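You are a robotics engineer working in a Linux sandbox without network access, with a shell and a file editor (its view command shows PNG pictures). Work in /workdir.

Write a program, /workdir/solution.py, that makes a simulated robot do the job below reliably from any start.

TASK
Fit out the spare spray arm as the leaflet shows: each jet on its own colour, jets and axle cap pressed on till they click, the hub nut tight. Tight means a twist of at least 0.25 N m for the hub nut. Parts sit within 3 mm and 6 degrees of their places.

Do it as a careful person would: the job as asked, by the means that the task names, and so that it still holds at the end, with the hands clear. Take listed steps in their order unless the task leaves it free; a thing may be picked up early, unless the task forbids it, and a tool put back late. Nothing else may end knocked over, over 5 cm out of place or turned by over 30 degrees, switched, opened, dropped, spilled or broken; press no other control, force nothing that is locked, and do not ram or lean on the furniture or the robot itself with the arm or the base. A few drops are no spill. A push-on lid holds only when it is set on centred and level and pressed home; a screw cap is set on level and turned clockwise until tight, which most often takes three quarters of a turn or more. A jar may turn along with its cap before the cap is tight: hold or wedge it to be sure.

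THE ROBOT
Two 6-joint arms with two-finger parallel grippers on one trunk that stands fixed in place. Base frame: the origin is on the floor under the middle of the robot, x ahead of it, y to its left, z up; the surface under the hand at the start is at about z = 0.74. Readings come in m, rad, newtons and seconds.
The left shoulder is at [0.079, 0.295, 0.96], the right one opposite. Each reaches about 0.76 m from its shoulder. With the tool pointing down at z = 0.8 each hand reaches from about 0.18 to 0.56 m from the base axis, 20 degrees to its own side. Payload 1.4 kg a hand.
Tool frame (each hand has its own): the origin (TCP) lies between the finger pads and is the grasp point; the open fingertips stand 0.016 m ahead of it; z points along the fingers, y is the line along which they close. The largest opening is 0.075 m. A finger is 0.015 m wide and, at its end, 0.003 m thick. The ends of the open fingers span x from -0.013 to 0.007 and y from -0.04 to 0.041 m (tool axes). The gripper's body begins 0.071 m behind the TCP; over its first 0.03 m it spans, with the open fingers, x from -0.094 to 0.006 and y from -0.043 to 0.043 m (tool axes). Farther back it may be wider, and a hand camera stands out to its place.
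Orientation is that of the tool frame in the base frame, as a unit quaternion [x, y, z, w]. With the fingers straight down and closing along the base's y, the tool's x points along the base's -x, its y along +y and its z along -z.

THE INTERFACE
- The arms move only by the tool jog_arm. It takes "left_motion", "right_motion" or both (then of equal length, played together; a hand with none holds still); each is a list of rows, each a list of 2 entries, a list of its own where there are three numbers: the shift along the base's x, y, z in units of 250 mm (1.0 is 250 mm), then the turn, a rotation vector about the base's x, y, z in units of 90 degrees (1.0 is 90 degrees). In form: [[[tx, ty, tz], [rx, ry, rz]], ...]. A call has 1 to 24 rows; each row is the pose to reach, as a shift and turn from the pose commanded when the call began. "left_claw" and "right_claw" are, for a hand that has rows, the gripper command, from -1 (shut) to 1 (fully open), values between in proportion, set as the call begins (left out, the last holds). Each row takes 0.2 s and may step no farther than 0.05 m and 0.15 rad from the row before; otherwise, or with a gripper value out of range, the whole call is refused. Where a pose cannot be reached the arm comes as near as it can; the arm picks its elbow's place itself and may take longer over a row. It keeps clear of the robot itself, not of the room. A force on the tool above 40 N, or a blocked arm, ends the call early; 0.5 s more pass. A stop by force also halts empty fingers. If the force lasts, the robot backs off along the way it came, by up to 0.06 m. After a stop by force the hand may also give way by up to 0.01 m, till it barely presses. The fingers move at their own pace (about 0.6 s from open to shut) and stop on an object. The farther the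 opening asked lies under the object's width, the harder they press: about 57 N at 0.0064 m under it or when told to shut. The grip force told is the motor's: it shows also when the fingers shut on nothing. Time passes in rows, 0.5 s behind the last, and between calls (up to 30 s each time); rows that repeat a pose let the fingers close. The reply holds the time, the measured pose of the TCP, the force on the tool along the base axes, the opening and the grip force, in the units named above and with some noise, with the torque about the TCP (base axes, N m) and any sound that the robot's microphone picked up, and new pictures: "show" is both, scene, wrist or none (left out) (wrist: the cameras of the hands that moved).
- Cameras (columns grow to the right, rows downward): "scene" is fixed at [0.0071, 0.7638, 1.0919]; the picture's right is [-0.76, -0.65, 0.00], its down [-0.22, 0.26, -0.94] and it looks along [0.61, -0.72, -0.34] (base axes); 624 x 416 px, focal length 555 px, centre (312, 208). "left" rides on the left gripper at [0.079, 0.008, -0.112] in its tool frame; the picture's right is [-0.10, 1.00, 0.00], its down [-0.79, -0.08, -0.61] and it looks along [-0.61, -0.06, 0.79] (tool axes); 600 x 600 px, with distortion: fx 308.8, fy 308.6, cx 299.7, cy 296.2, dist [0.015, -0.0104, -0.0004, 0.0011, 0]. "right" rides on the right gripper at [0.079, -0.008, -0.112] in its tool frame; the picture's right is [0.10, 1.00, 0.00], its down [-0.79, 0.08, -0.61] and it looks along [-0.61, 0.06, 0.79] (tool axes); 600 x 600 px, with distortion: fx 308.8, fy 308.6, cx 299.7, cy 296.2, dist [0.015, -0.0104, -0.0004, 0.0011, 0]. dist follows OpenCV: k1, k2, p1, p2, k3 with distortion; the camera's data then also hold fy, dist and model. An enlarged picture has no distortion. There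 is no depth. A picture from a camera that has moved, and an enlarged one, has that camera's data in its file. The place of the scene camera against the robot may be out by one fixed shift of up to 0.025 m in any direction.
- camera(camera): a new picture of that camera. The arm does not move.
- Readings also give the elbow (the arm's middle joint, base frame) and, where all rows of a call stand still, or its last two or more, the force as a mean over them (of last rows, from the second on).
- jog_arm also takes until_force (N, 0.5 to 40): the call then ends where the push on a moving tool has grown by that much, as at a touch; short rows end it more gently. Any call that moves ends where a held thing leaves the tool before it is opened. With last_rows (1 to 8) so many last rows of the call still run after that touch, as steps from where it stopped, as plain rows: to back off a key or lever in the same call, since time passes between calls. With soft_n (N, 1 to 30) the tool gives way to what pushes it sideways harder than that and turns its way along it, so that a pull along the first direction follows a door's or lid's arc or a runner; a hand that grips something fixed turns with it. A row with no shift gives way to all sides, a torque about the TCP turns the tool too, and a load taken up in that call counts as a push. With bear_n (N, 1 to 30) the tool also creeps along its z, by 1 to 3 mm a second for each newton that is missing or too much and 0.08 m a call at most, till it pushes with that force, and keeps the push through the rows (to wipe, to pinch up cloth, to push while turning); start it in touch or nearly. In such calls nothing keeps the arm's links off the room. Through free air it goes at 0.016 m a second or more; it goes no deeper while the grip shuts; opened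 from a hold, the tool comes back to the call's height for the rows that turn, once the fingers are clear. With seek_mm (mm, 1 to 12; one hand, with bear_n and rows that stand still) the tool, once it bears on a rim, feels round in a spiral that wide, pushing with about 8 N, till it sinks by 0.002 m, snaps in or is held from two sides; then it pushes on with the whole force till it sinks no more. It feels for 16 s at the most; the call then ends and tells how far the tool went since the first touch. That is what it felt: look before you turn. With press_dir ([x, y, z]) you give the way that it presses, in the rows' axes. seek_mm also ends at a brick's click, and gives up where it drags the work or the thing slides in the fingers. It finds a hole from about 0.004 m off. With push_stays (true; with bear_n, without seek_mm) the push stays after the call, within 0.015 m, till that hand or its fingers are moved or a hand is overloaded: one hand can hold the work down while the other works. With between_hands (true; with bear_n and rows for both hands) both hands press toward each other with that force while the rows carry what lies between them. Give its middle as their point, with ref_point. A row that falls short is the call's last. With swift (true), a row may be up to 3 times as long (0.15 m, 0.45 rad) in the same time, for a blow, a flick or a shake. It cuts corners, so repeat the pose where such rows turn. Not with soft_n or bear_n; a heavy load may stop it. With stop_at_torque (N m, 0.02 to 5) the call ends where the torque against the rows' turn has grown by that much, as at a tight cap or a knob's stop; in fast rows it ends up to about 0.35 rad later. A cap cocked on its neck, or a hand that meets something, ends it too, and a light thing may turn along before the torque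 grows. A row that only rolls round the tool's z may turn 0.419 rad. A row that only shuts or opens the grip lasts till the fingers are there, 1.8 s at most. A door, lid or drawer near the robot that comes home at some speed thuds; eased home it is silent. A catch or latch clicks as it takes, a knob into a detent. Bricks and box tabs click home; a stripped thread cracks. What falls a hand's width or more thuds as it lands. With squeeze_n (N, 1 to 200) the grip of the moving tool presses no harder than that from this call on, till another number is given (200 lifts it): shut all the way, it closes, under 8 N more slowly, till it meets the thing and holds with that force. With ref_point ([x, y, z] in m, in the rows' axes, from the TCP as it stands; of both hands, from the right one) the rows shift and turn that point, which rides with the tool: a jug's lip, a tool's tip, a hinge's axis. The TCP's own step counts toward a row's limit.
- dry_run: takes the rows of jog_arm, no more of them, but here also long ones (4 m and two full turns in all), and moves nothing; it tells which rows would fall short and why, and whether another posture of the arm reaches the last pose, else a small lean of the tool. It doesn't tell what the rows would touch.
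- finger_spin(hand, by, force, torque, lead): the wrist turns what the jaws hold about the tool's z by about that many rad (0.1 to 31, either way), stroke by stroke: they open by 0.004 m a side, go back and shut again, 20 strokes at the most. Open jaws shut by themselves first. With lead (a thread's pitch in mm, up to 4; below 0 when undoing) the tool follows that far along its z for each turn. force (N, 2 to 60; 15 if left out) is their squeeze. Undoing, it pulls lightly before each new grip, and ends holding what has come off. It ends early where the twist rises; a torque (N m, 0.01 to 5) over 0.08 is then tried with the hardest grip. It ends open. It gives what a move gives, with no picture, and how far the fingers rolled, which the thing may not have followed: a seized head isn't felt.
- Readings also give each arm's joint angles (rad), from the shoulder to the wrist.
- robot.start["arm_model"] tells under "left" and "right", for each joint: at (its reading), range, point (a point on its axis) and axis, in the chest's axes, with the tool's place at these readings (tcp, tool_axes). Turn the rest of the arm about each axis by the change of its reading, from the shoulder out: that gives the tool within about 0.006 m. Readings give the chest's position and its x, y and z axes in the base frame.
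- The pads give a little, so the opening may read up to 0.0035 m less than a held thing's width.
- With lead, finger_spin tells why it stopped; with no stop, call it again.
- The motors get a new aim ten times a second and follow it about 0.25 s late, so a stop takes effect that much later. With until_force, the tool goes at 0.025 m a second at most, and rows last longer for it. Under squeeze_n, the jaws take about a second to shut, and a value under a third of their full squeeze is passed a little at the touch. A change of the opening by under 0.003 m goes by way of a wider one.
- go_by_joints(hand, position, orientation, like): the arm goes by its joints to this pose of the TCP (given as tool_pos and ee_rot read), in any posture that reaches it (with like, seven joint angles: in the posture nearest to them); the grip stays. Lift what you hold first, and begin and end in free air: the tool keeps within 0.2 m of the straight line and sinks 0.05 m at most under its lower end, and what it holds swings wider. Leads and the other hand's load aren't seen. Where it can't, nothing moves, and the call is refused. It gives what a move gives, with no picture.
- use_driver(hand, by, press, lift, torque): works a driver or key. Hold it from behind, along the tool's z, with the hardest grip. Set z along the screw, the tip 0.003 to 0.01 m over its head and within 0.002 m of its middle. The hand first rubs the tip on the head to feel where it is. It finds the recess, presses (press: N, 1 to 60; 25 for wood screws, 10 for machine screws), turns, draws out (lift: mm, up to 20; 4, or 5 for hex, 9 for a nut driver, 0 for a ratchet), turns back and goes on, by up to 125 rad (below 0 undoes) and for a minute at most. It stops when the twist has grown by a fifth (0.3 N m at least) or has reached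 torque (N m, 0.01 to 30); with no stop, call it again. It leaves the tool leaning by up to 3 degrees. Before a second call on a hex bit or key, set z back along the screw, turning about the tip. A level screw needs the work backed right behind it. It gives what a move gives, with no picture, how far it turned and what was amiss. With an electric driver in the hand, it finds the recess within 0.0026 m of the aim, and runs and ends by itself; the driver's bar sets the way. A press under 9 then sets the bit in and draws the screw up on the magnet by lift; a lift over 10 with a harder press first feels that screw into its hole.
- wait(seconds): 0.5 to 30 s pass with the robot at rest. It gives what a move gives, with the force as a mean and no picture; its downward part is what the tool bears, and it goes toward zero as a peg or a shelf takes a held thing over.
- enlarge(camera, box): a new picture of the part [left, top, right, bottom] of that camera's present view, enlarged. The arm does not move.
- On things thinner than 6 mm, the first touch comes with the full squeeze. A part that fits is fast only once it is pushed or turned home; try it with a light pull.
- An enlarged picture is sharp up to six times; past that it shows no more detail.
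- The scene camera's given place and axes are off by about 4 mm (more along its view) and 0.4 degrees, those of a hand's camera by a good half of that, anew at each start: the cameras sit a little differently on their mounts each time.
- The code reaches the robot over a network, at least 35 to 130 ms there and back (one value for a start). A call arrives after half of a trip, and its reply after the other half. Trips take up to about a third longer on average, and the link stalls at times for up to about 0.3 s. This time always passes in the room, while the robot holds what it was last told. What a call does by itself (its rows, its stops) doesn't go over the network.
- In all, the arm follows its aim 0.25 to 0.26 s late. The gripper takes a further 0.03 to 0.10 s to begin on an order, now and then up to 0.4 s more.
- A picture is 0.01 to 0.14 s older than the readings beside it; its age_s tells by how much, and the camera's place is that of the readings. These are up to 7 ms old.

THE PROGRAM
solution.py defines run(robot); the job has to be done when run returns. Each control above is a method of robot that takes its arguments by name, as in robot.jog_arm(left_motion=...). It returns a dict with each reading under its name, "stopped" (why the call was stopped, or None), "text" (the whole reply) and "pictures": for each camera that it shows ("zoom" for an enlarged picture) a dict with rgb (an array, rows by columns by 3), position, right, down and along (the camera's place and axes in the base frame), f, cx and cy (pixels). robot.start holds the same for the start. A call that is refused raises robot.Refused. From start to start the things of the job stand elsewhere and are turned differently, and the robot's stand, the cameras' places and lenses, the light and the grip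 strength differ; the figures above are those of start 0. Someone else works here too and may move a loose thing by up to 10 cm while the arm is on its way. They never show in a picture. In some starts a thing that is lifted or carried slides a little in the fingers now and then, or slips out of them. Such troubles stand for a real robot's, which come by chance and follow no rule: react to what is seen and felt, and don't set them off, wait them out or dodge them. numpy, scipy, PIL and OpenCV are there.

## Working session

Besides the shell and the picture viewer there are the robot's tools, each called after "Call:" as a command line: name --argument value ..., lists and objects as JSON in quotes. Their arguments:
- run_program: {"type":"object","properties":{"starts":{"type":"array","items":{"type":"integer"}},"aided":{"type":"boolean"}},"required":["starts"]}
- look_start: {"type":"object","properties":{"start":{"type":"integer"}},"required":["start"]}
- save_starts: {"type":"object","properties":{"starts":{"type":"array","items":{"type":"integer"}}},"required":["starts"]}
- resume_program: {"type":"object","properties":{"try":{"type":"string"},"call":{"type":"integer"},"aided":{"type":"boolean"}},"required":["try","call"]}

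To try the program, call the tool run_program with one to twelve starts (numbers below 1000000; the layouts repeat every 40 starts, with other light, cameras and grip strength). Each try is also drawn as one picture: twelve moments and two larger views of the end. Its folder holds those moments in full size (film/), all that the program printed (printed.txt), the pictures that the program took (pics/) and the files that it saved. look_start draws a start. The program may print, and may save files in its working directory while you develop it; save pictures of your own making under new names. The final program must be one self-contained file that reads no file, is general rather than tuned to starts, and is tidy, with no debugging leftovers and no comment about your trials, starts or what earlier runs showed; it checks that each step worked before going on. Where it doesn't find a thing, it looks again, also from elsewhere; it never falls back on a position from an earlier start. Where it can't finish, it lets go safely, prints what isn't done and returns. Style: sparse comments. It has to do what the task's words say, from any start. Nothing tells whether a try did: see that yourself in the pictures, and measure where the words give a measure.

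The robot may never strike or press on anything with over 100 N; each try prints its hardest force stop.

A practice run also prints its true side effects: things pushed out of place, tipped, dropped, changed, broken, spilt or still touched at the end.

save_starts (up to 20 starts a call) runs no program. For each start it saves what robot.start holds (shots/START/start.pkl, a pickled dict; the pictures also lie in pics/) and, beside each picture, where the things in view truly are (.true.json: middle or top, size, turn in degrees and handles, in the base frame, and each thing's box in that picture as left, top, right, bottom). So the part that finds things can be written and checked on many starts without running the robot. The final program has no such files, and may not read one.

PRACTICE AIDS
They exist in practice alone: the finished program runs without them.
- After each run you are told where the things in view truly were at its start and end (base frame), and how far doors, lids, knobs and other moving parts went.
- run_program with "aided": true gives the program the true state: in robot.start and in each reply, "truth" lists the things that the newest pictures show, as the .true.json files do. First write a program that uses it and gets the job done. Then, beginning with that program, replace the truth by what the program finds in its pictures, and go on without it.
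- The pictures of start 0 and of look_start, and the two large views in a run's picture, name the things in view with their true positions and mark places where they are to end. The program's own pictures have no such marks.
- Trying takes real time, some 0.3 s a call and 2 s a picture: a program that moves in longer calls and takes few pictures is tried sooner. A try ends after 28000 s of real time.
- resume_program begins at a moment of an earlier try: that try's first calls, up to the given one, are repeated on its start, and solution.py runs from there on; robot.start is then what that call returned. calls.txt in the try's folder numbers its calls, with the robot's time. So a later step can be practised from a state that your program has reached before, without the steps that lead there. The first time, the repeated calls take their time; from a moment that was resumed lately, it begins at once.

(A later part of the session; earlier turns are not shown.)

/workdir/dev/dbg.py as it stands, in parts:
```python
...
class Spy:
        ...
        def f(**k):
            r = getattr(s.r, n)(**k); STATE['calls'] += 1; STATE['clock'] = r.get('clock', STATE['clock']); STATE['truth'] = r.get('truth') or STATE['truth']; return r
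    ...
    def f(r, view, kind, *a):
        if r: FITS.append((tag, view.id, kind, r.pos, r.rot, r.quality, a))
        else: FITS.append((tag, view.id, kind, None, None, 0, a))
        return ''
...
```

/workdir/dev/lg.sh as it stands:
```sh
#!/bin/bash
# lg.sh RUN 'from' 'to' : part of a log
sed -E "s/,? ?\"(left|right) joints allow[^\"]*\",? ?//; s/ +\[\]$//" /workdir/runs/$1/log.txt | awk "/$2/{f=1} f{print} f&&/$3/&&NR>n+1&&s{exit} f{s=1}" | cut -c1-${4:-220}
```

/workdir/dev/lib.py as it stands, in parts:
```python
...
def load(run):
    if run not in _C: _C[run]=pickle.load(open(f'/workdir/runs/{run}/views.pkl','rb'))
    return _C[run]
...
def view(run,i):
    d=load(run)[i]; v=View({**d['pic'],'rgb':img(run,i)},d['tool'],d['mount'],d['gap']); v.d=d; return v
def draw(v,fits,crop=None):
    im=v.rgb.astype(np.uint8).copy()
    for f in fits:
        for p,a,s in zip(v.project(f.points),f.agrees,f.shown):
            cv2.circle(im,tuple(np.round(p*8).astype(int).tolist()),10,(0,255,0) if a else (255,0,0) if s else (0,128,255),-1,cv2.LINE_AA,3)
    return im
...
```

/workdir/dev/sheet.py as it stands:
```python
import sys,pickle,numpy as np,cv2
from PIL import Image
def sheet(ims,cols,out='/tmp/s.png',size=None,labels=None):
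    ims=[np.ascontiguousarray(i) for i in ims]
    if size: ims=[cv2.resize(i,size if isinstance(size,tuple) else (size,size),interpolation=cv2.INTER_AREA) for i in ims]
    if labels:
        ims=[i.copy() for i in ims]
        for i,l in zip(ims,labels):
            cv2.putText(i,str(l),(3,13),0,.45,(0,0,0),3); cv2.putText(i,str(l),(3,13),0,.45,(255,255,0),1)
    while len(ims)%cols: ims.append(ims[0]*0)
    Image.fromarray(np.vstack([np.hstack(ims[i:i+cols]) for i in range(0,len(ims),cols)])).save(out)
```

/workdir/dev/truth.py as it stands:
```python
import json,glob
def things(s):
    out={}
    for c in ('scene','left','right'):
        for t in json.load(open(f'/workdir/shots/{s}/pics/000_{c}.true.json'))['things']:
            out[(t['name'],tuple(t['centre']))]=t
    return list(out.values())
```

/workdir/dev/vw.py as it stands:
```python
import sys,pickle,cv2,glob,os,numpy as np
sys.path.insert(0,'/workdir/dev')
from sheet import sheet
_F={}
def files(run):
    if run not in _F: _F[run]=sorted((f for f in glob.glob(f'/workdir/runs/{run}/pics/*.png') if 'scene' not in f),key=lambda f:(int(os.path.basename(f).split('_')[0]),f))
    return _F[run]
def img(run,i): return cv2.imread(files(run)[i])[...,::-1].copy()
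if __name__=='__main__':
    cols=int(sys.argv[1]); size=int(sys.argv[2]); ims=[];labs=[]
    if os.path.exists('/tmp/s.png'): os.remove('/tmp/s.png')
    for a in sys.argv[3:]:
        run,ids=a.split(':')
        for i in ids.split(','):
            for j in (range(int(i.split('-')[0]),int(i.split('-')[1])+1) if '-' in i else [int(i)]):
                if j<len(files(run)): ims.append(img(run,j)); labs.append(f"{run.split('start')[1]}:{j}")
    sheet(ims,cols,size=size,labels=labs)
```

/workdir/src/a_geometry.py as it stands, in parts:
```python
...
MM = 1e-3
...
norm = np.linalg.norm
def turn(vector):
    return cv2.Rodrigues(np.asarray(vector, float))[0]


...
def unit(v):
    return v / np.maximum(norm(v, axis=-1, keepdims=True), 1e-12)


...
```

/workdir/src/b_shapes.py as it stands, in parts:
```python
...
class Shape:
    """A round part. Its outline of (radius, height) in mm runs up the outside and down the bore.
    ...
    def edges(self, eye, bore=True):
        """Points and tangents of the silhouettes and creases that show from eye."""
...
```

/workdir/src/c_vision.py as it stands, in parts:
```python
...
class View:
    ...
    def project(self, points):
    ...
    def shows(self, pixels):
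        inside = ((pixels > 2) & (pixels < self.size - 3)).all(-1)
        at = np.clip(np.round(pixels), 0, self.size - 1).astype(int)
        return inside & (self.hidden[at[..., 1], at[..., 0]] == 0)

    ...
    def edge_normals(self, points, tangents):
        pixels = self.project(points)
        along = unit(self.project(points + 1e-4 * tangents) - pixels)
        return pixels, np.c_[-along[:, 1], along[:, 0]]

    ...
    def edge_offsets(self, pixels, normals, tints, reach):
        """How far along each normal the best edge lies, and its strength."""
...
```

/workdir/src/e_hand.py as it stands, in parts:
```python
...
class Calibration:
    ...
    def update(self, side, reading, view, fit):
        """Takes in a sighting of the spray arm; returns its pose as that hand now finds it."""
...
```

```bash
cd /workdir && dev/lg.sh 012_start8 '>fill seat.blue jet 155' '>fill seat.yellow' 190 | sed -E 's/^! //' | head -75
```

```text
>fill seat[blue jet 155] t112 c70
l 118.6 n17 (278.9,519.9,962.3) (45.1,0.3) lag(-0.3,0.7,2.3) (0.2,-0.1,0.1) F(-3.1,-3.2,-3.5) M(-0.01,-0.03,-0.05) gap(74.6)
r 120.1 n3 (278.8,-520.0,959.6) (-45.3,-0.2) lag(-0.5,-0.8,-0.4) (0.3,-0.0,-0.3) F(4.5,-4.0,0.7) M(-0.04,0.02,-0.02) gap(74.9)
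l 121.7 n3 (278.8,518.7,961.7) (45.0,-0.1) lag(-0.4,-0.5,1.7) (0.0,0.2,-0.0) F(1.3,2.9,2.3) M(-0.02,0.01,-0.02) gap(74.6)
r 123.2 n3 (279.4,-520.0,960.1) (-45.1,-0.0) lag(0.1,-0.8,0.1) (0.2,-0.1,-0.1) F(-2.4,1.0,-2.0) M(-0.03,0.02,-0.01) gap(74.9)
l 124.7 n3 (278.7,518.9,961.6) (45.1,-0.1) lag(-0.5,-0.3,1.6) (0.0,0.2,0.1) F(1.1,1.6,2.3) M(-0.04,0.02,-0.07) gap(74.6)
r 126.1 n3 (279.4,-519.8,960.0) (-45.1,-0.0) lag(0.1,-0.6,-0.0) (0.2,-0.1,-0.1) F(1.9,-2.2,2.2) M(0.02,-0.04,-0.01) gap(74.9)
l 127.6 n3 (278.9,518.9,961.4) (45.1,-0.1) lag(-0.3,-0.3,1.4) (0.0,0.2,0.1) F(-0.5,0.4,1.6) M(-0.04,-0.01,-0.05) gap(74.6)
r 129.0 n3 (279.3,-519.7,960.0) (-45.1,-0.0) lag(0.0,-0.5,-0.0) (0.2,-0.1,-0.1) F(2.2,-2.0,0.9) M(-0.02,0.03,0.03) gap(74.9)
l 130.9 n3 (277.8,519.1,960.3) (45.1,-0.2) lag(-1.4,-0.1,0.3) (-0.0,0.3,0.1) F(0.7,1.2,1.3) M(-0.05,0.00,-0.03) gap(74.6)
r 132.3 n3 (279.3,-519.7,960.0) (-45.1,-0.0) lag(0.0,-0.5,-0.0) (0.2,-0.1,-0.1) F(1.2,-1.6,0.6) M(-0.01,0.02,-0.02) gap(74.9)
l 133.8 n3 (278.0,518.9,960.3) (45.1,-0.2) lag(-1.2,-0.3,0.3) (-0.0,0.3,0.1) F(-0.7,-0.3,-1.3) M(-0.03,-0.01,-0.01) gap(74.6)
r 136.0 n3 (279.3,-519.6,960.0) (-45.1,-0.0) lag(0.0,-0.4,-0.0) (0.2,-0.1,-0.1) F(1.7,-1.4,0.4) M(0.01,-0.01,0.02) gap(74.9)
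l 137.7 n3 (278.9,518.9,961.2) (45.1,-0.1) lag(-0.3,-0.3,1.2) (0.0,0.2,0.1) F(0.7,1.5,1.8) M(-0.04,0.04,-0.03) gap(74.6)
r 139.1 n3 (279.2,-519.6,960.0) (-45.1,-0.0) lag(-0.1,-0.4,-0.0) (0.2,-0.1,-0.1) F(0.4,-1.4,-0.3) M(0.00,-0.01,0.02) gap(74.9)
l 140.6 n3 (278.8,518.2,960.5) (45.1,-0.3) lag(-0.4,-1.0,0.5) (-0.1,0.2,0.1) F(1.8,2.9,2.0) M(-0.01,0.03,-0.01) gap(74.6)
r 142.0 n3 (279.2,-519.7,960.0) (-45.1,-0.0) lag(-0.1,-0.5,-0.0) (0.2,-0.1,-0.1) F(-1.3,0.6,-1.0) M(-0.02,0.01,0.01) gap(74.9)
l 143.8 n3 (278.7,518.5,960.5) (45.1,-0.3) lag(-0.5,-0.7,0.5) (-0.1,0.2,0.1) F(-1.9,-1.7,-0.9) M(-0.02,0.02,0.01) gap(74.6)
r 145.2 n3 (279.2,-519.8,960.0) (-45.1,-0.0) lag(-0.1,-0.6,-0.0) (0.2,-0.1,-0.1) F(-0.6,1.3,-0.4) M(0.03,0.00,0.04) gap(74.9)
l 146.7 n3 (278.7,518.3,960.5) (45.1,-0.3) lag(-0.5,-0.9,0.5) (-0.1,0.2,0.1) F(1.7,1.9,0.8) M(0.01,0.00,-0.05) gap(74.6)
r 148.9 n3 (279.1,-519.2,960.0) (-45.2,-0.2) lag(-0.2,-0.0,-0.0) (0.4,-0.1,-0.1) F(2.2,-2.6,2.1) M(0.04,-0.01,-0.02) gap(74.9)
 plan_pick blue jet(183.3,102.6,740.4) w0.94 seat[blue jet 155] = [L -0.314 -0.349 None] 
l 154.2 n22 (185.4,102.6,822.5) (-18.1,-20.0) lag(0.5,0.4,1.5) (0.2,-0.1,-0.1) F(0.5,-0.7,1.9) M(0.01,0.02,-0.08) gap(48.6)
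l 156.2 n4 (183.8,103.6,795.1) (-18.2,-20.0) lag(1.0,1.8,1.6) (0.3,-0.1,-0.2) F(-2.4,1.8,2.5) M(0.06,0.07,0.05) gap(28.6)
 resting_part v28 blue jet (181.2,102.3,748.4) [0.740] = fit(182.0,102.0,741.9)(-0.00,0.00,1.00) s0.95 n146 q0.97 
l 163.2 n23 (278.8,517.4,959.8) (45.0,0.5) lag(-0.4,-1.8,-0.3) (0.3,-0.3,-0.1) F(-4.0,-4.3,-1.3) M(0.02,-0.06,-0.07) gap(28.6)
r 164.6 n3 (279.4,-518.7,960.0) (-45.0,-0.2) lag(0.1,0.5,-0.0) (0.4,-0.1,-0.0) F(-2.8,2.5,-1.2) M(-0.01,-0.01,0.05) gap(74.9)
l 166.5 n3 (279.3,517.9,959.8) (45.1,0.5) lag(0.1,-1.3,-0.3) (0.3,-0.3,0.1) F(-0.2,0.1,0.0) M(0.05,0.00,0.00) gap(28.6)
r 167.9 n3 (278.8,-518.4,960.0) (-45.0,-0.0) lag(-0.5,0.8,-0.0) (0.2,-0.1,-0.0) F(2.9,-3.6,2.5) M(0.05,0.04,0.03) gap(74.9)
l 169.6 n3 (279.4,518.3,959.7) (45.1,0.4) lag(0.2,-0.9,-0.4) (0.3,-0.2,0.1) F(-2.9,-4.3,-1.5) M(0.02,-0.03,-0.03) gap(28.6)
r 171.0 n3 (278.8,-518.3,960.0) (-45.0,-0.0) lag(-0.5,0.9,-0.0) (0.2,-0.1,-0.0) F(2.4,-4.0,1.5) M(0.04,0.01,0.01) gap(74.9)
l 172.6 n3 (279.5,518.4,959.7) (45.1,0.4) lag(0.3,-0.8,-0.4) (0.3,-0.2,0.1) F(-3.2,-3.2,-0.7) M(0.02,0.00,-0.06) gap(28.6)
r 174.1 n3 (278.7,-518.4,960.2) (-45.0,0.1) lag(-0.6,0.8,0.2) (0.2,-0.2,-0.0) F(0.4,-1.1,1.3) M(0.00,0.00,0.03) gap(74.9)
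l 175.5 n3 (279.9,518.8,959.8) (45.1,0.4) lag(0.7,-0.4,-0.3) (0.3,-0.2,0.1) F(-3.8,-2.9,-1.7) M(0.03,-0.04,-0.04) gap(28.6)
r 177.3 n3 (278.3,-517.6,959.6) (-45.0,-0.0) lag(-1.0,1.6,-0.4) (0.2,-0.1,-0.0) F(2.0,-3.8,1.1) M(0.02,0.00,0.04) gap(74.9)
 plan_pick blue jet(182.0,102.0,741.9) w1.00 seat[blue jet 155] = [L -0.669 -0.349 None] 
 >pick L blue jet(182.0,102.0,741.9) w1.00 -0.669 -0.349 t177 c159
l 196.1 n79 (183.3,101.1,768.4) (-38.2,-20.2) lag(-0.0,0.1,0.9) (0.2,0.0,0.1) F(-1.2,1.9,1.7) M(0.03,0.03,0.02) gap(28.6)
l 196.9 n1 (183.3,101.1,765.5) (-38.2,-20.2) lag(-0.0,0.2,1.0) (0.2,0.0,0.1) F(-1.4,2.3,1.9) M(0.06,0.05,0.00) gap(28.6)
l 197.7 n1 (183.6,101.4,762.7) (-38.2,-20.1) lag(0.2,0.6,1.2) (0.2,-0.1,0.1) F(0.5,-0.2,2.3) M(0.07,0.06,0.00) gap(28.6)
l 198.7 n1 (183.7,101.4,762.7) (-38.2,-20.1) lag(0.3,0.6,1.2) (0.2,-0.1,0.1) F(-0.3,1.2,1.8) M(0.04,0.03,0.05) gap(14.6)
l 199.9 n3 (183.6,100.9,780.1) (-38.3,-20.0) lag(0.3,-0.1,-1.4) (0.1,-0.2,0.0) F(-0.8,1.1,-0.3) M(-0.04,-0.02,0.04) gap(14.6)
l 202.6 n10 (374.1,131.8,799.7) (-18.0,-19.9) lag(0.6,-1.6,0.7) (0.1,-0.2,0.0) F(-5.8,3.4,1.2) M(-0.04,-0.03,0.00) gap(14.6)
  held_part v29 blue jet (372.6,132.3,778.9) (-3.6,-1.0,1000.0) = fit(373.0,132.3,777.3)(-0.01,-0.01,1.00) s0.94 n87 q0.83 
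 measure_load L = None blue jet(-6.4,0.0,21.5)(0.34,-0.01,-0.94) w1.00
 sight_arm v30 = [(366.5,-21.1,740.0) R(0.0,0.2,-0.2)] 
l 204.6 n1 (370.7,134.0,796.8) (-17.6,-20.4) lag(-1.3,-0.2,-0.5) (0.3,0.3,0.2) F(7.6,-3.8,-2.4) M(0.02,0.11,0.00) gap(14.6)
l 205.4 n1 (371.2,133.6,796.4) (-17.6,-20.3) lag(-1.3,-0.3,1.1) (0.3,0.2,0.2) F(-2.7,1.6,0.3) M(-0.02,0.04,0.07) gap(14.6)
l 206.2 n1 (371.7,133.4,795.8) (-17.7,-20.3) lag(-0.9,-0.3,2.5) (0.3,0.2,0.1) F(-6.7,2.5,1.3) M(0.03,0.03,0.02) gap(14.6)
l 207.1 n1 (371.9,133.4,793.7) (-17.7,-20.1) lag(-0.5,-0.3,2.4) (0.2,0.1,0.1) F(-4.2,0.9,1.8) M(-0.01,0.05,-0.02) gap(14.6)
l 207.9 n1 (371.6,133.8,791.4) (-17.6,-20.2) lag(-0.5,0.1,2.1) (0.2,0.2,0.3) F(-3.4,2.4,1.6) M(0.01,0.00,0.02) gap(14.6)
l 208.7 n1 (371.7,133.8,790.0) (-17.6,-20.3) lag(-0.3,0.3,2.4) (0.3,0.2,0.2) F(-2.3,0.8,1.4) M(0.03,0.06,-0.04) gap(14.6)
l 209.5 n1 (371.5,133.4,785.7) (-17.6,-20.3) lag(-0.5,-0.1,1.6) (0.3,0.2,0.2) F(-5.0,1.9,1.4) M(0.07,0.04,0.00) gap(14.6)
l 210.3 n1 (371.8,133.6,782.9) (-17.6,-20.3) lag(-0.2,0.1,2.3) (0.3,0.2,0.2) F(-0.3,0.6,1.0) M(0.02,0.07,0.03) gap(14.6)
l 211.2 n1 (372.0,134.2,780.7) (-17.6,-20.3) lag(-0.1,0.7,3.6) (0.3,0.2,0.2) F(-2.5,-0.3,3.9) M(-0.02,-0.08,0.01) gap(14.6)
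l 212.0 n1 (370.6,134.2,779.3) (-17.6,-20.4) lag(-1.5,0.7,5.7) (0.3,0.3,0.2) F(-0.5,-0.3,6.9) M(-0.07,-0.14,0.05) gap(14.6)   ['heard: snap']
l 212.8 n1 (370.6,134.5,778.8) (-17.6,-20.6) lag(-1.5,1.0,8.2) (0.3,0.6,0.2) F(-1.2,0.1,10.6) M(-0.09,-0.18,0.06) gap(14.6)
 push_home L seat[blue jet 155] (370.1,133.9,740.1) = True foot(-0.9,1.1,16.3) h18.9 F11 TRUE(-1.0,0.0,18.0) tilt1 yaw-133 arm(373.0,-21.0)0
l 213.6 n1 (370.0,134.1,780.3) (-17.6,-20.7) lag(-2.1,0.6,1.9) (0.5,0.7,0.2) F(7.0,-3.0,2.0) M(-0.05,-0.01,0.05) gap(14.6)
l 215.2 n1 (369.8,133.8,780.4) (-17.6,-20.7) lag(-2.3,0.3,2.0) (0.4,0.7,0.2) F(-0.3,0.1,-0.3) M(-0.03,-0.03,0.03) gap(24.4)
l 216.7 n4 (372.5,133.1,809.9) (-17.6,-20.0) lag(0.6,-0.5,-1.7) (0.0,0.0,0.3) F(7.0,-2.9,-2.9) M(-0.03,-0.07,0.02) gap(24.4)
  sight_arm v31 = [(365.9,-20.6,740.6) R(0.0,0.3,0.3)] 
  part_on_post v32 blue jet (368.3,134.4,758.6) 0.008 = None 
l 219.1 n7 (376.3,119.5,845.7) (-27.8,5.8) lag(-1.2,-0.0,0.4) (0.1,0.2,0.3) F(5.3,-2.5,-1.2) M(-0.05,0.03,0.00) gap(74.6)
  sight_arm v33 = [(365.7,-21.6,740.1) R(-0.1,0.2,0.1)] 
  part_on_post v34 blue jet (368.4,133.4,757.8) 0.008 = None 
 find_on seat[blue jet 155] = [L None (368.3,133.4,739.8)] TRUE(-1.0,0.0,18.0) tilt0 yaw-132 arm(372.0,-21.0)0
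>fill seat[yellow jet 115] t219 c189
```

```bash
cd /workdir && dev/lg.sh 012_start30 '>fill seat.cap' 'END' 190 | sed -E 's/^! //'; dev/lg.sh 012_start30 '>fill seat.seal' '>fill seat.bush' 170 | sed -E 's/^! //' | sed -n '2p;14,50p'
```

```text
>fill seat[cap -150] t764 c667
 plan_pick cap(686.0,-441.6,738.9) w0.97 seat[cap -150] = [R -0.048 0.698 None] 
r 767.4 n11 (680.5,-441.3,818.9) (-1.9,40.0) lag(0.3,0.1,0.3) (-0.1,0.0,0.8) F(5.1,-1.8,-1.6) M(0.02,-0.07,0.05) gap(55.0)
r 769.1 n4 (683.5,-436.5,794.1) (-2.0,39.7) lag(-0.7,1.0,1.9) (0.1,0.3,0.8) F(-4.4,1.0,2.1) M(0.03,0.02,0.05) gap(35.0)
 resting_part v154 cap (690.0,-437.7,746.4) [0.740] = fit(690.2,-436.9,737.7)(0.00,-0.00,1.00) s0.97 n112 q0.98 
 plan_pick cap(690.2,-436.9,737.7) w1.00 seat[cap -150] = [R -0.214 0.698 None] 
 >pick R cap(690.2,-436.9,737.7) w1.00 -0.214 0.698 t769 c671
r 771.4 n6 (683.8,-435.5,763.1) (-11.3,39.8) lag(-0.7,0.2,0.7) (0.1,0.2,1.0) F(3.8,-1.8,1.0) M(0.06,0.10,0.05) gap(35.0)
r 772.1 n1 (683.6,-435.6,760.7) (-11.3,39.7) lag(-1.4,0.2,1.3) (0.1,0.3,1.0) F(-3.7,1.5,1.7) M(0.05,0.07,0.02) gap(35.0)
r 772.9 n1 (683.7,-436.0,757.9) (-11.4,39.7) lag(-1.9,-0.2,1.5) (0.2,0.3,0.9) F(-4.9,0.6,2.5) M(0.08,0.04,0.02) gap(35.0)
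r 773.8 n1 (684.5,-435.3,757.5) (-11.6,39.7) lag(-1.1,0.5,1.1) (0.2,0.3,0.7) F(-3.9,0.3,1.7) M(0.05,0.03,0.04) gap(20.8)
r 775.0 n3 (684.6,-435.6,772.5) (-11.4,39.5) lag(-1.0,0.4,-3.8) (0.3,0.4,0.8) F(-4.5,1.0,-0.7) M(0.00,-0.07,0.05) gap(20.8)
r 778.0 n12 (545.5,-264.9,816.0) (4.7,39.0) lag(-3.1,0.4,-3.1) (-0.2,0.6,0.7) F(-4.3,0.3,0.3) M(-0.05,0.03,-0.10) gap(20.8)
  held_part v155 cap (551.8,-264.5,795.8) (11.3,5.1,999.9) = fit(549.0,-264.5,796.3)(-0.00,0.00,1.00) s0.95 n70 q0.75 
 measure_load R = None cap(9.8,0.2,17.5)(-0.63,0.00,-0.78) w1.00
 sight_arm v156 = None 
r 781.6 n9 (511.8,-123.7,934.7) (21.0,14.3) lag(0.0,-0.7,3.3) (0.2,-0.3,0.6) F(5.4,1.8,2.4) M(0.01,0.00,0.06) gap(20.8)
 sight_arm v157 = [(532.9,-75.8,738.5) R(-0.2,0.2,-9.7)] 
r 784.1 n8 (504.6,-224.4,818.6) (10.1,38.7) lag(-0.9,-1.1,-0.1) (-0.1,0.4,0.3) F(1.3,-0.8,1.9) M(0.00,0.06,-0.05) gap(20.8)
  held_part v158 cap (507.9,-223.7,798.8) (6.2,5.5,1000.0) = fit(508.5,-223.5,798.3)(0.03,0.01,1.00) s1.00 n76 q1.00 
 measure_load R = None cap(9.6,0.3,18.4)(-0.65,0.00,-0.76) w1.00
 sight_arm v159 = [(534.3,-74.6,739.6) R(-0.0,0.0,-9.7)] 
r 785.1 n1 (504.7,-223.3,816.6) (10.2,38.6) lag(-1.2,-0.7,-0.4) (-0.2,0.5,0.4) F(-1.1,-0.8,2.1) M(0.02,0.06,-0.03) gap(20.8)
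r 785.8 n1 (504.8,-223.7,815.1) (10.1,38.6) lag(-1.4,-1.1,0.1) (-0.2,0.5,0.3) F(-1.1,-0.1,2.2) M(0.02,0.06,-0.02) gap(20.8)
r 786.6 n1 (505.3,-223.1,813.4) (10.2,38.6) lag(-1.2,-0.7,0.4) (-0.2,0.5,0.4) F(-2.5,-0.4,2.0) M(0.00,0.09,0.02) gap(20.8)
r 787.3 n1 (505.7,-222.8,811.7) (10.2,38.6) lag(-0.8,-0.3,0.6) (-0.2,0.5,0.4) F(-0.3,-1.1,2.4) M(0.00,0.05,0.02) gap(20.8)
r 788.1 n1 (505.7,-223.3,809.7) (10.2,38.5) lag(-0.6,-0.4,0.6) (-0.2,0.6,0.4) F(-1.1,1.1,1.3) M(0.00,0.04,-0.04) gap(20.8)
r 788.9 n1 (504.9,-223.0,807.0) (10.2,38.5) lag(-1.2,-0.1,-0.4) (-0.2,0.6,0.4) F(-4.6,-0.7,1.0) M(0.00,0.10,0.02) gap(20.8)
r 789.6 n1 (506.3,-222.7,804.9) (10.2,38.8) lag(0.2,0.1,0.9) (-0.2,0.3,0.4) F(-1.6,-0.2,3.4) M(-0.05,0.07,-0.03) gap(20.8)
r 790.4 n1 (506.5,-222.5,801.8) (10.2,38.9) lag(0.4,0.3,1.3) (-0.2,0.2,0.4) F(1.0,0.0,1.0) M(-0.02,0.05,-0.03) gap(20.8)
r 791.1 n1 (507.1,-222.6,798.9) (10.2,39.0) lag(1.0,0.2,1.8) (-0.2,0.1,0.4) F(-1.0,0.0,3.6) M(-0.02,0.07,-0.03) gap(20.8)
r 791.9 n1 (510.0,-222.0,798.2) (10.2,39.9) lag(4.0,0.7,4.5) (0.0,-0.7,0.4) F(-3.2,-0.3,7.8) M(0.04,0.05,-0.01) gap(20.8)
r 792.6 n1 (513.2,-221.6,797.6) (10.2,40.8) lag(7.4,1.1,6.7) (0.1,-1.7,0.4) F(-1.0,0.0,9.1) M(-0.02,0.03,-0.02) gap(20.8)
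r 793.4 n1 (515.3,-221.9,796.8) (10.2,41.4) lag(9.5,0.7,8.8) (0.2,-2.3,0.4) F(0.3,0.1,7.5) M(0.05,0.15,0.01) gap(20.8)   ['heard: snap']
r 794.2 n1 (517.9,-221.1,795.9) (10.2,42.0) lag(12.2,1.5,10.8) (0.2,-2.9,0.4) F(-2.7,-0.1,10.7) M(0.04,0.15,-0.01) gap(20.8)
 push_home R seat[cap -150] (509.1,-222.4,739.7) = True foot(13.8,2.4,36.2) h38.9 F11 TRUE(1.3,0.0,38.5) tilt2 yaw-79 arm(536.0,-75.0)-7
r 794.9 n1 (512.5,-222.1,798.1) (10.0,40.8) lag(6.6,0.6,2.2) (0.2,-1.7,0.2) F(2.7,0.4,-1.4) M(0.01,-0.04,-0.04) gap(20.8)
r 795.9 n1 (507.8,-222.5,795.5) (10.0,39.8) lag(1.7,0.2,-0.2) (0.1,-0.6,0.2) F(2.9,0.7,-2.3) M(0.04,-0.06,0.00) gap(30.7)
r 797.2 n4 (505.1,-222.5,827.3) (10.0,39.2) lag(-0.7,0.5,-2.0) (0.1,-0.1,0.2) F(2.5,0.0,-2.7) M(0.04,-0.05,0.03) gap(30.7)
  sight_arm v160 = None 
r 799.6 n8 (520.7,-212.2,849.3) (10.2,6.1) lag(-0.5,-0.4,1.5) (0.1,-0.1,0.4) F(-0.1,-0.5,3.2) M(-0.02,0.01,0.00) gap(75.0)
  sight_arm v161 = [(537.6,-72.3,739.6) R(-0.1,-0.0,-7.9)] 
  part_on_post v162 cap (517.0,-220.8,777.8) 0.009 = fit(517.0,-220.4,778.3)(0.00,0.00,1.00) s0.91 n117 q0.72 
 find_on seat[cap -150] = [R cap(517.0,-220.4,778.3) w1.00 (517.0,-220.9,739.8)] (0.0,0.5,38.5)TRUE(-1.2,0.4,38.5) tilt0 yaw-79 arm(535.0,-76.0)-8
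r 804.1 n18 (278.4,-520.6,960.0) (-45.1,0.1) lag(-0.8,-1.3,0.0) (-0.1,-0.1,-0.1) F(-3.2,4.2,-1.5) M(-0.05,0.04,-0.05) gap(75.0)
END cpu 61 clock 804
 plan_pick seal(461.3,205.7,751.2) w0.97 seat[seal 0] = [L -1.104 0.524 None] 
l 384.1 n15 (518.6,-90.1,824.8) (-30.7,30.4) lag(2.2,-1.5,3.1) (-0.6,-0.2,-0.4) F(-2.2,2.5,0.6) M(-0.07,0.00,-0.04) gap(38.7)
  held_part v91 seal (522.4,-92.5,808.2) (-3.4,10.9,999.9) = fit(522.2,-92.5,808.8)(-0.00,0.01,1.00) s1.00 n88 q1.00 
 measure_load L = None seal(4.4,-0.1,16.0)(-0.50,0.00,-0.87) w1.00
 sight_arm v92 = [(521.9,-91.2,739.9) R(-0.0,-0.2,0.2)] 
l 385.2 n1 (516.4,-88.0,821.3) (-30.7,29.7) lag(0.4,-0.3,1.4) (-0.2,0.3,-0.5) F(4.6,-4.2,1.3) M(0.02,0.03,-0.04) gap(38.7)
l 385.9 n1 (517.8,-88.8,819.5) (-30.6,30.0) lag(0.8,-0.7,1.6) (-0.3,0.1,-0.4) F(-8.4,7.8,0.4) M(0.01,-0.02,0.00) gap(38.7)
l 386.7 n1 (517.5,-88.5,817.9) (-30.5,29.8) lag(0.3,-0.4,2.0) (-0.2,0.2,-0.3) F(1.1,-0.7,2.9) M(0.06,0.04,-0.02) gap(38.7)
l 387.4 n1 (517.7,-87.9,815.6) (-30.5,29.7) lag(0.1,0.4,1.7) (-0.1,0.3,-0.3) F(0.5,-0.5,1.8) M(0.05,0.04,-0.05) gap(38.7)
l 388.2 n1 (517.1,-88.2,812.3) (-30.5,29.7) lag(-0.9,0.6,0.4) (-0.1,0.3,-0.3) F(5.0,-5.2,1.6) M(0.07,0.09,0.00) gap(38.7)
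l 389.0 n1 (518.5,-89.5,812.1) (-30.6,30.0) lag(-0.2,-0.3,2.2) (-0.3,0.1,-0.4) F(-7.7,7.4,0.3) M(-0.05,0.00,-0.03) gap(38.7)
l 389.7 n1 (517.9,-88.4,809.0) (-30.5,29.7) lag(-0.6,0.4,1.0) (-0.1,0.3,-0.3) F(2.1,-1.1,0.6) M(0.04,0.08,-0.01) gap(38.7)
l 390.5 n1 (518.0,-88.4,807.9) (-30.5,29.7) lag(-0.5,0.4,3.4) (-0.1,0.3,-0.3) F(-3.5,2.8,3.8) M(0.06,0.07,-0.01) gap(38.7)
l 391.2 n1 (520.2,-90.4,806.8) (-30.4,30.7) lag(1.8,-1.6,6.0) (-0.8,-0.5,-0.2) F(-2.3,1.4,5.3) M(0.03,0.04,-0.06) gap(38.7)
l 392.0 n1 (522.9,-92.2,806.4) (-30.5,31.5) lag(4.5,-3.4,9.2) (-1.2,-1.1,-0.3) F(4.1,-4.2,7.9) M(0.03,0.00,0.01) gap(38.7)
 push_home L seat[seal 0] (521.7,-91.2,739.9) = False foot(5.1,-3.6,50.6) h52.6 F8 TRUE(-3.0,0.0,53.0) tilt2 yaw-77 arm(524.0,-97.0)0
l 392.8 n1 (520.0,-88.9,809.5) (-30.3,30.3) lag(1.5,-0.1,3.1) (-0.5,-0.2,-0.1) F(1.0,-0.9,0.4) M(-0.01,-0.06,0.05) gap(38.7)
l 393.7 n2 (519.3,-88.7,814.5) (-30.4,30.1) lag(0.8,0.1,0.6) (-0.3,-0.1,-0.2) F(-4.3,2.9,-0.9) M(-0.04,-0.09,0.02) gap(38.7)
l 394.5 n1 (517.2,-87.9,819.9) (-30.5,29.8) lag(0.3,0.2,-1.3) (-0.1,0.1,-0.2) F(8.0,-7.9,-0.7) M(-0.02,0.01,-0.01) gap(38.7)
  held_part v93 seal (520.6,-90.2,803.9) (3.7,5.1,1000.0) = fit(520.5,-90.1,804.0)(0.00,0.01,1.00) s1.00 n88 q1.00 
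 measure_load L = None seal(4.5,-0.1,15.8)(-0.50,0.00,-0.87) w1.00
 sight_arm v94 = [(527.6,-95.8,741.0) R(-0.1,-0.1,0.2)] 
l 395.7 n1 (523.7,-94.0,823.5) (-30.4,30.3) lag(0.2,-0.9,2.5) (-0.5,-0.3,-0.2) F(-8.9,8.5,0.1) M(-0.04,-0.04,0.01) gap(38.7)
  held_part v95 seal (527.2,-96.2,807.6) (-2.7,10.8,999.9) = fit(527.2,-96.3,807.6)(-0.00,0.01,1.00) s1.00 n88 q1.00 
 measure_load L = None seal(4.4,-0.1,15.9)(-0.50,0.00,-0.87) w1.00
 sight_arm v96 = [(527.2,-95.8,739.3) R(-0.0,0.0,0.2)] 
l 396.6 n1 (522.8,-92.1,820.6) (-30.5,29.7) lag(-1.3,1.1,1.3) (-0.1,0.2,-0.2) F(2.9,-2.7,1.1) M(0.05,0.02,-0.02) gap(38.7)
l 397.4 n1 (526.0,-94.6,820.2) (-30.5,30.3) lag(0.7,-0.2,3.0) (-0.5,-0.3,-0.2) F(-9.4,7.9,0.2) M(-0.04,-0.02,0.00) gap(38.7)
l 398.2 n1 (525.6,-94.8,818.4) (-30.4,30.1) lag(1.0,-0.7,3.2) (-0.3,-0.1,-0.2) F(0.2,0.6,2.1) M(0.07,0.00,0.00) gap(38.7)
l 398.9 n1 (522.1,-91.8,810.0) (-30.4,29.2) lag(-1.9,2.0,-3.4) (0.3,0.6,-0.2) F(10.6,-9.8,-1.5) M(0.04,0.01,-0.03) gap(38.7)
l 399.7 n1 (523.7,-92.2,809.0) (-30.4,29.6) lag(-0.3,1.6,-0.8) (-0.0,0.3,-0.1) F(7.6,-6.7,1.6) M(0.00,-0.04,0.03) gap(38.7)
l 400.4 n1 (524.3,-93.1,808.2) (-30.4,29.8) lag(0.3,0.7,1.9) (-0.2,0.1,-0.1) F(6.0,-4.9,3.9) M(0.10,0.05,0.03) gap(38.7)
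l 401.2 n1 (526.0,-94.9,807.4) (-30.3,30.6) lag(2.0,-1.2,4.8) (-0.7,-0.5,-0.1) F(6.3,-6.2,4.7) M(0.12,0.04,0.00) gap(38.7)
l 402.0 n1 (525.9,-95.5,807.1) (-30.4,30.7) lag(1.9,-1.8,8.0) (-0.7,-0.7,-0.2) F(6.2,-5.4,7.6) M(0.07,0.03,0.00) gap(38.7)
 push_home L seat[seal 0] (528.3,-96.4,739.3) = False foot(1.2,-1.4,51.9) h53.8 F8 TRUE(-3.0,1.0,53.0) tilt1 yaw-77 arm(527.0,-100.0)0
l 402.9 n1 (524.7,-94.1,808.7) (-30.4,30.2) lag(0.7,-0.4,1.9) (-0.2,-0.3,-0.1) F(-8.9,7.3,0.3) M(0.02,-0.07,-0.02) gap(38.7)
l 403.9 n2 (525.7,-94.0,816.5) (-30.4,30.2) lag(1.7,-0.2,2.1) (-0.4,-0.2,-0.2) F(-5.2,4.2,-0.2) M(-0.01,-0.08,0.01) gap(38.7)
l 404.7 n1 (524.3,-93.0,818.6) (-30.2,29.9) lag(0.6,0.4,-2.6) (-0.1,-0.1,0.0) F(6.8,-7.5,-1.6) M(-0.01,-0.08,0.02) gap(38.7)
```

```bash
cd /workdir && python3 dev/vw.py 3 480 012_start30:151,153,156,157,92,91; ls runs/012_start30/film; cat runs/012_start30/printed.txt | head
```

```text
00_0s.png
01_41s.png
02_75s.png
03_109s.png
04_154s.png
05_213s.png
06_263s.png
07_360s.png
08_492s.png
09_647s.png
10_717s.png
11_804s.png
```

View /tmp/s.png

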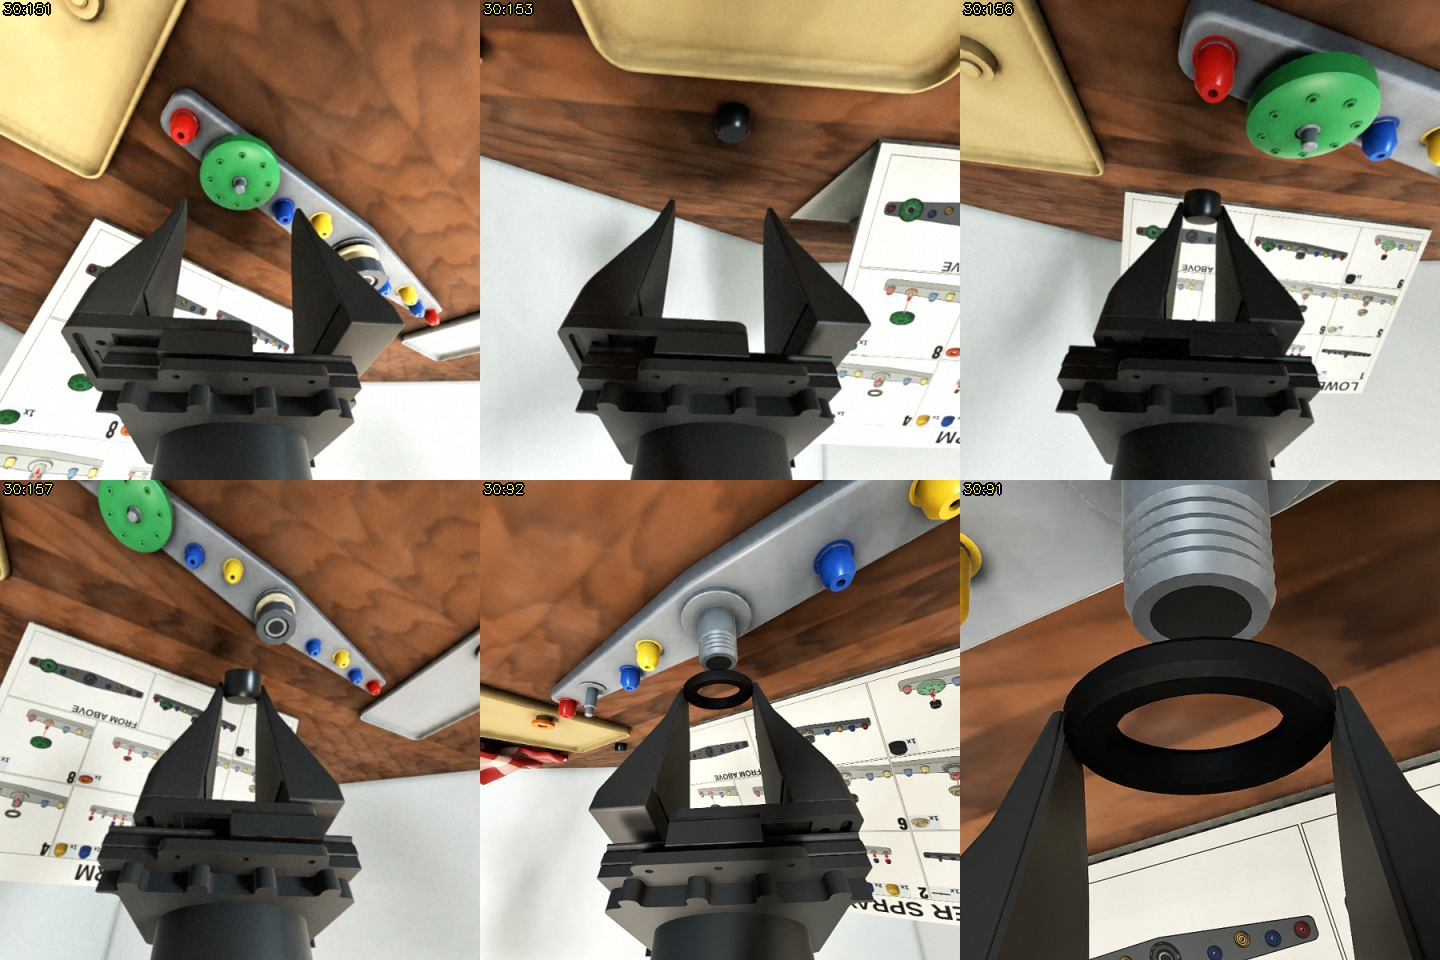

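```bash
cd /workdir && cat > dev/fv.py <<'E'
from lib import *
ims=[];labs=[]
for a in sys.argv[3:]:
    run,ids=a.split(':'); F={f[1]:f for f in pickle.load(open(f'/workdir/runs/{run}/fits.pkl','rb'))}
    for i in map(int,ids.split(',')):
        tag,_,kind,pos,rot,q,args=F[i]; v=view(run,i); f=globals()[tag](v,kind,*args)
        ims.append(draw(v,[f] if f else [])); ims[-1]=(255*(ims[-1]/255)**.65).astype(np.uint8); labs.append('%s:%d %s %s'%(run.split('start')[1],i,tag[:4],'s%.2f q%.2f'%(f.support,f.quality) if f else None))
sheet(ims,int(sys.argv[1]),size=int(sys.argv[2]),labels=labs)
E
python3 dev/fv.py 3 520 012_start30:91,107,155,143 012_start8:91,85
```

```text
(no output)
```

View /tmp/s.png

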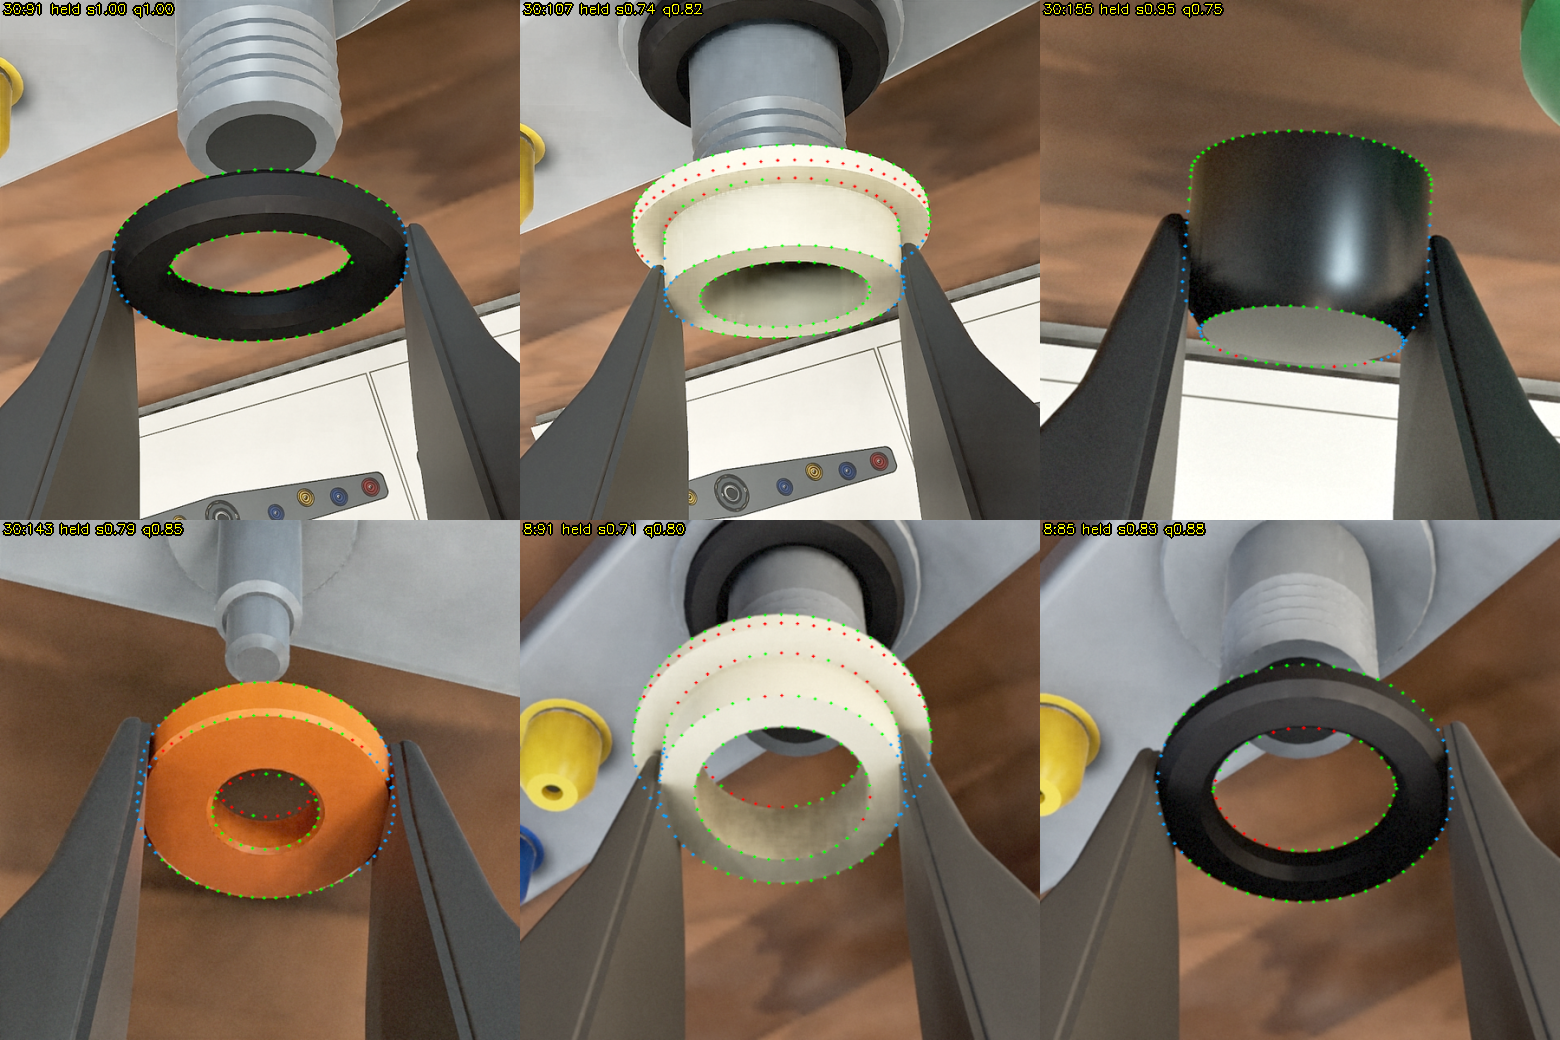

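```bash
cd /workdir && cat > dev/outl.py <<'E'
from lib import *
import lib
from scipy.optimize import least_squares
from scipy.sparse import lil_matrix
runs=[r.split('/')[-1] for a in sys.argv[1].split(',') for r in sorted(glob.glob(f'/workdir/runs/{a}_*'))]
P={
'jet':(dict(R=8,a=10.5,rb=6.9,b=13.2,rt=5.1,H=16,h=2.),lambda R,a,rb,b,rt,H,h:[(R,0),(R,a),(rb,b),(rt,H),(h,H),(h,9),(4.3,9),(4.3,0)],18),
'seal':(dict(R=20,c=1.3,d=1.5,H=6,r=12.5,e=1.5,f=1.5),lambda R,c,d,H,r,e,f:[(R-c,0),(R,d),(R,H-d),(R-c,H),(r+e,H),(r,H-f),(r,f),(r+e,0)],20),
'bush':(dict(R=22,t=3,m=17.4,H=12,r=12.4),lambda R,t,m,H,r:[(R,0),(R,t),(m,t),(m,H),(r,H),(r,0)],26),
'nut':(dict(R=20.6,c=1,H=17,r=12.1,e=1),lambda R,c,H,r,e:[(R-c,0),(R,c),(R,H-c),(R-c,H),(r+e,H),(r,H-e),(r,e),(r+e,0)],None),
'washer':(dict(R=13,c=.6,H=5,r=5.4,e=.6),lambda R,c,H,r,e:[(R-c,0),(R,c),(R,H-c),(R-c,H),(r+e,H),(r,H-e),(r,e),(r+e,0)],18),
'disc':(dict(R=28,a=8.9,b=11.5,c=13.7,H=14,r=5.5),lambda R,a,b,c,H,r:[(R,0),(R,a),(20,b),(10,min(c,H-.01)),(r,H),(r,0)],23),
'cap':(dict(R=11,a=11.2,rt=9.1,H=15),lambda R,a,rt,H:[(R,0),(R,a),(rt,H),(0,H),(0,10),(3.9,10),(3.9,0)],38.5)}
for name in sys.argv[2:] or P:
    p0,mk,foot=P[name]; keys=list(p0); x0=np.array(list(p0.values()),float); x=x0.copy()
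    obs=[]
    for run in runs:
        for tag,i,kind,pos,rot,q,args in pickle.load(open(f'/workdir/runs/{run}/fits.pkl','rb')):
            if kind.split()[-1]==name and q>.7: obs.append(dict(run=run,i=i,tag=tag,pos=pos,rot=rot,args=args,d=np.zeros(5)))
    by={t:[o for o in obs if o['tag']==t] for t in set(o['tag'] for o in obs)}
    obs=[o for l in by.values() for o in l[::1+len(l)//14]]
    for o in obs: o['v']=view(o['run'],o['i'])
    def pose(o,d): return o['pos']+d[:3]*MM, turn([d[3]*.02,d[4]*.02,0])@o['rot']
    for reach in 5,4,3,2,2:
        S=Shape(mk(*x),1,1)
        for o in obs:
            v=o['v']; pos,rot=pose(o,o['d']); pts,tg=S.edges((v.pos-pos)@rot,o['tag']!='part_on_post' and not(o['tag']=='resting_part' and name in('seal','washer')))
            px,n=v.edge_normals(pts@rot.T+pos,tg@rot.T); off,st=v.edge_offsets(px,n,None,reach*(2 if name=='nut' else 1)); ok=v.shows(px)&(st>1)
            rz=np.c_[np.hypot(pts[:,0],pts[:,1]),pts[:,2]][ok]
            t=(((rz[:,None]-S.outline)*S.faces).sum(-1)/np.maximum((S.faces**2).sum(-1),1e-12)).clip(0,1); k=norm(S.outline+t[...,None]*S.faces-rz[:,None],axis=-1).argmin(1)
            o.update(k=k,t=t[np.arange(len(k)),k][:,None],a=np.arctan2(pts[ok,1],pts[ok,0]),tar=(px+off[:,None]*n)[ok],n=n[ok])
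        def res(o,ol,d):
            rz=ol[o['k']]*(1-o['t'])+ol[(o['k']+1)%len(ol)]*o['t']; pos,rot=pose(o,d)
            r=((o['v'].project(np.c_[rz[:,0]*np.cos(o['a']),rz[:,0]*np.sin(o['a']),rz[:,1]]@rot.T+pos)-o['tar'])*o['n']).sum(1)
            pr=d*.02
            if o['tag']!='held_part' and rot[2,2]>.99: pr[3:]=rot[:2,2]/.004
            if o['tag']=='part_on_post':
                pr[:2]=(pos-o['args'][0])[:2]/MM/.15
            return np.r_[r,pr]
        def f(z): ol=np.array(mk(*z[:len(x)]))*MM; return np.concatenate([res(o,ol,z[len(x)+5*j:][:5]) for j,o in enumerate(obs)]+[(z[:len(x)]-x0)*.5])
        z=np.r_[x,np.concatenate([o['d'] for o in obs])]; sp=lil_matrix((len(f(z)),len(z))); sp[:,:len(x)]=1; r0=0
        for j,o in enumerate(obs): sp[r0:r0+len(o['k'])+5,len(x)+5*j:len(x)+5*j+5]=1; r0+=len(o['k'])+5
        s=least_squares(f,z,loss='soft_l1',f_scale=2 if name=='nut' else .5,jac_sparsity=sp,max_nfev=25,x_scale='jac'); x=s.x[:len(x)]
        for j,o in enumerate(obs): o['d']=s.x[len(x)+5*j:][:5]
    print(name,len(obs),{k:round(float(a),2) for k,a in zip(keys,x)},'mad %.2f'%np.median(abs(s.fun)))
    on=np.array([(pose(o,o['d'])[0]-o['args'][0])/MM for o in obs if o['tag']=='part_on_post']); print('   seated',on.mean(0),on.std(0),'rest z',np.array([(pose(o,o['d'])[0][2]-o['args'][1][0])/MM for o in obs if o['tag']=='resting_part']).round(1))
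    print('   held shift along ray',np.array([o['d'][:3]@unit(o['pos']-o['v'].pos) for o in obs if o['tag']=='held_part']).round(1))
E
time python3 dev/outl.py 012
```

```text
jet 22 {'R': 8.73, 'a': 11.98, 'rb': 7.81, 'b': 13.49, 'rt': 5.46, 'H': 17.44, 'h': 2.34} mad 0.14
   seated nan nan rest z [-13.  -10.9 -13.6 -12.6  -9.1  -9.6 -15.5 -16.5 -14.7 -10.9]
   held shift along ray [12.6 12.9 12.9 13.9 12.8 12.8 13.4 13.1 13.3 13.2 12.4 12.3]
seal 19 {'R': 19.77, 'c': 1.4, 'd': 1.42, 'H': 5.89, 'r': 12.44, 'e': 1.46, 'f': 1.52} mad 0.12
   seated [0.04 0.03 2.23] [0.07 0.06 1.11] rest z [ 1.   1.9  1.7  2.1  1.4  2.   2.  -0.1 -0. ]
   held shift along ray [-2.3 -2.2 -2.2 -2.1 -2.2 -2.1 -1.4 -1.3]
bush 10 {'R': 21.94, 't': 3.05, 'm': 17.45, 'H': 12.0, 'r': 12.47} mad 0.17
   seated [0.2  0.58 0.61] [0.16 0.08 0.4 ] rest z [ 2.3  1.3 -0.2]
   held shift along ray [-0.2 -0.2 -0.3 -0.3]
nut 17 {'R': 20.65, 'c': 1.55, 'H': 17.78, 'r': 12.07, 'e': 1.62} mad 1.04
   seated [0.09 0.06 5.11] [0.41 0.18 2.96] rest z [ 2.8  0.5 -1.1]
   held shift along ray [ 0.   0.2 -0.1]
washer 12 {'R': 12.92, 'c': 0.27, 'H': 4.51, 'r': 5.38, 'e': 0.27} mad 0.13
   seated [-0.19  0.24  1.03] [0.27 0.1  0.08] rest z [-0.6 -0.5 -0.7]
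   held shift along ray [-2.2 -4.  -4.8 -5.2 -5.  -4.9]
disc 22 {'R': 27.79, 'a': 8.99, 'b': 11.5, 'c': 13.7, 'H': 13.29, 'r': 5.43} mad 0.17
   seated [-0.15  0.01  1.82] [0.28 0.04 0.1 ] rest z [0.7 2.1 2.1 2.  2.3 2.4 2.3]
   held shift along ray [-0.9 -0.9 -1.  -0.9 -0.9 -0.9 -0.9 -0.8 -0.9 -0.9 -0.9 -0.9 -0.9]
cap 7 {'R': 10.92, 'a': 12.01, 'rt': 8.97, 'H': 14.96} mad 0.17
   seated [-0.03  0.38  0.17] [0.02 0.12 0.07] rest z [-1.7 -2.3]
   held shift along ray [-0.8 -0.7 -1. ]/workdir/dev/outl.py:46: RuntimeWarning: Mean of empty slice.
  on=np.array([(pose(o,o['d'])[0]-o['args'][0])/MM for o in obs if o['tag']=='part_on_post']); print('   seated',on.mean(0),on.std(0),'rest z',np.array([(pose(o,o['d'])[0][2]-o['args'][1][0])/MM for o in obs if o['tag']=='resting_part']).round(1))
numpy/_core/_methods.py:144: RuntimeWarning: invalid value encountered in scalar divide
  ret = ret.dtype.type(ret / rcount)
numpy/_core/_methods.py:222: RuntimeWarning: Degrees of freedom <= 0 for slice
  ret = _var(a, axis=axis, dtype=dtype, out=out, ddof=ddof,
numpy/_core/_methods.py:180: RuntimeWarning: invalid value encountered in divide
  arrmean = um.true_divide(arrmean, div, out=arrmean,
numpy/_core/_methods.py:214: RuntimeWarning: invalid value encountered in scalar divide
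  ret = ret.dtype.type(ret / rcount)

real	0m10.745s
user	0m10.719s
sys	0m0.144s
```

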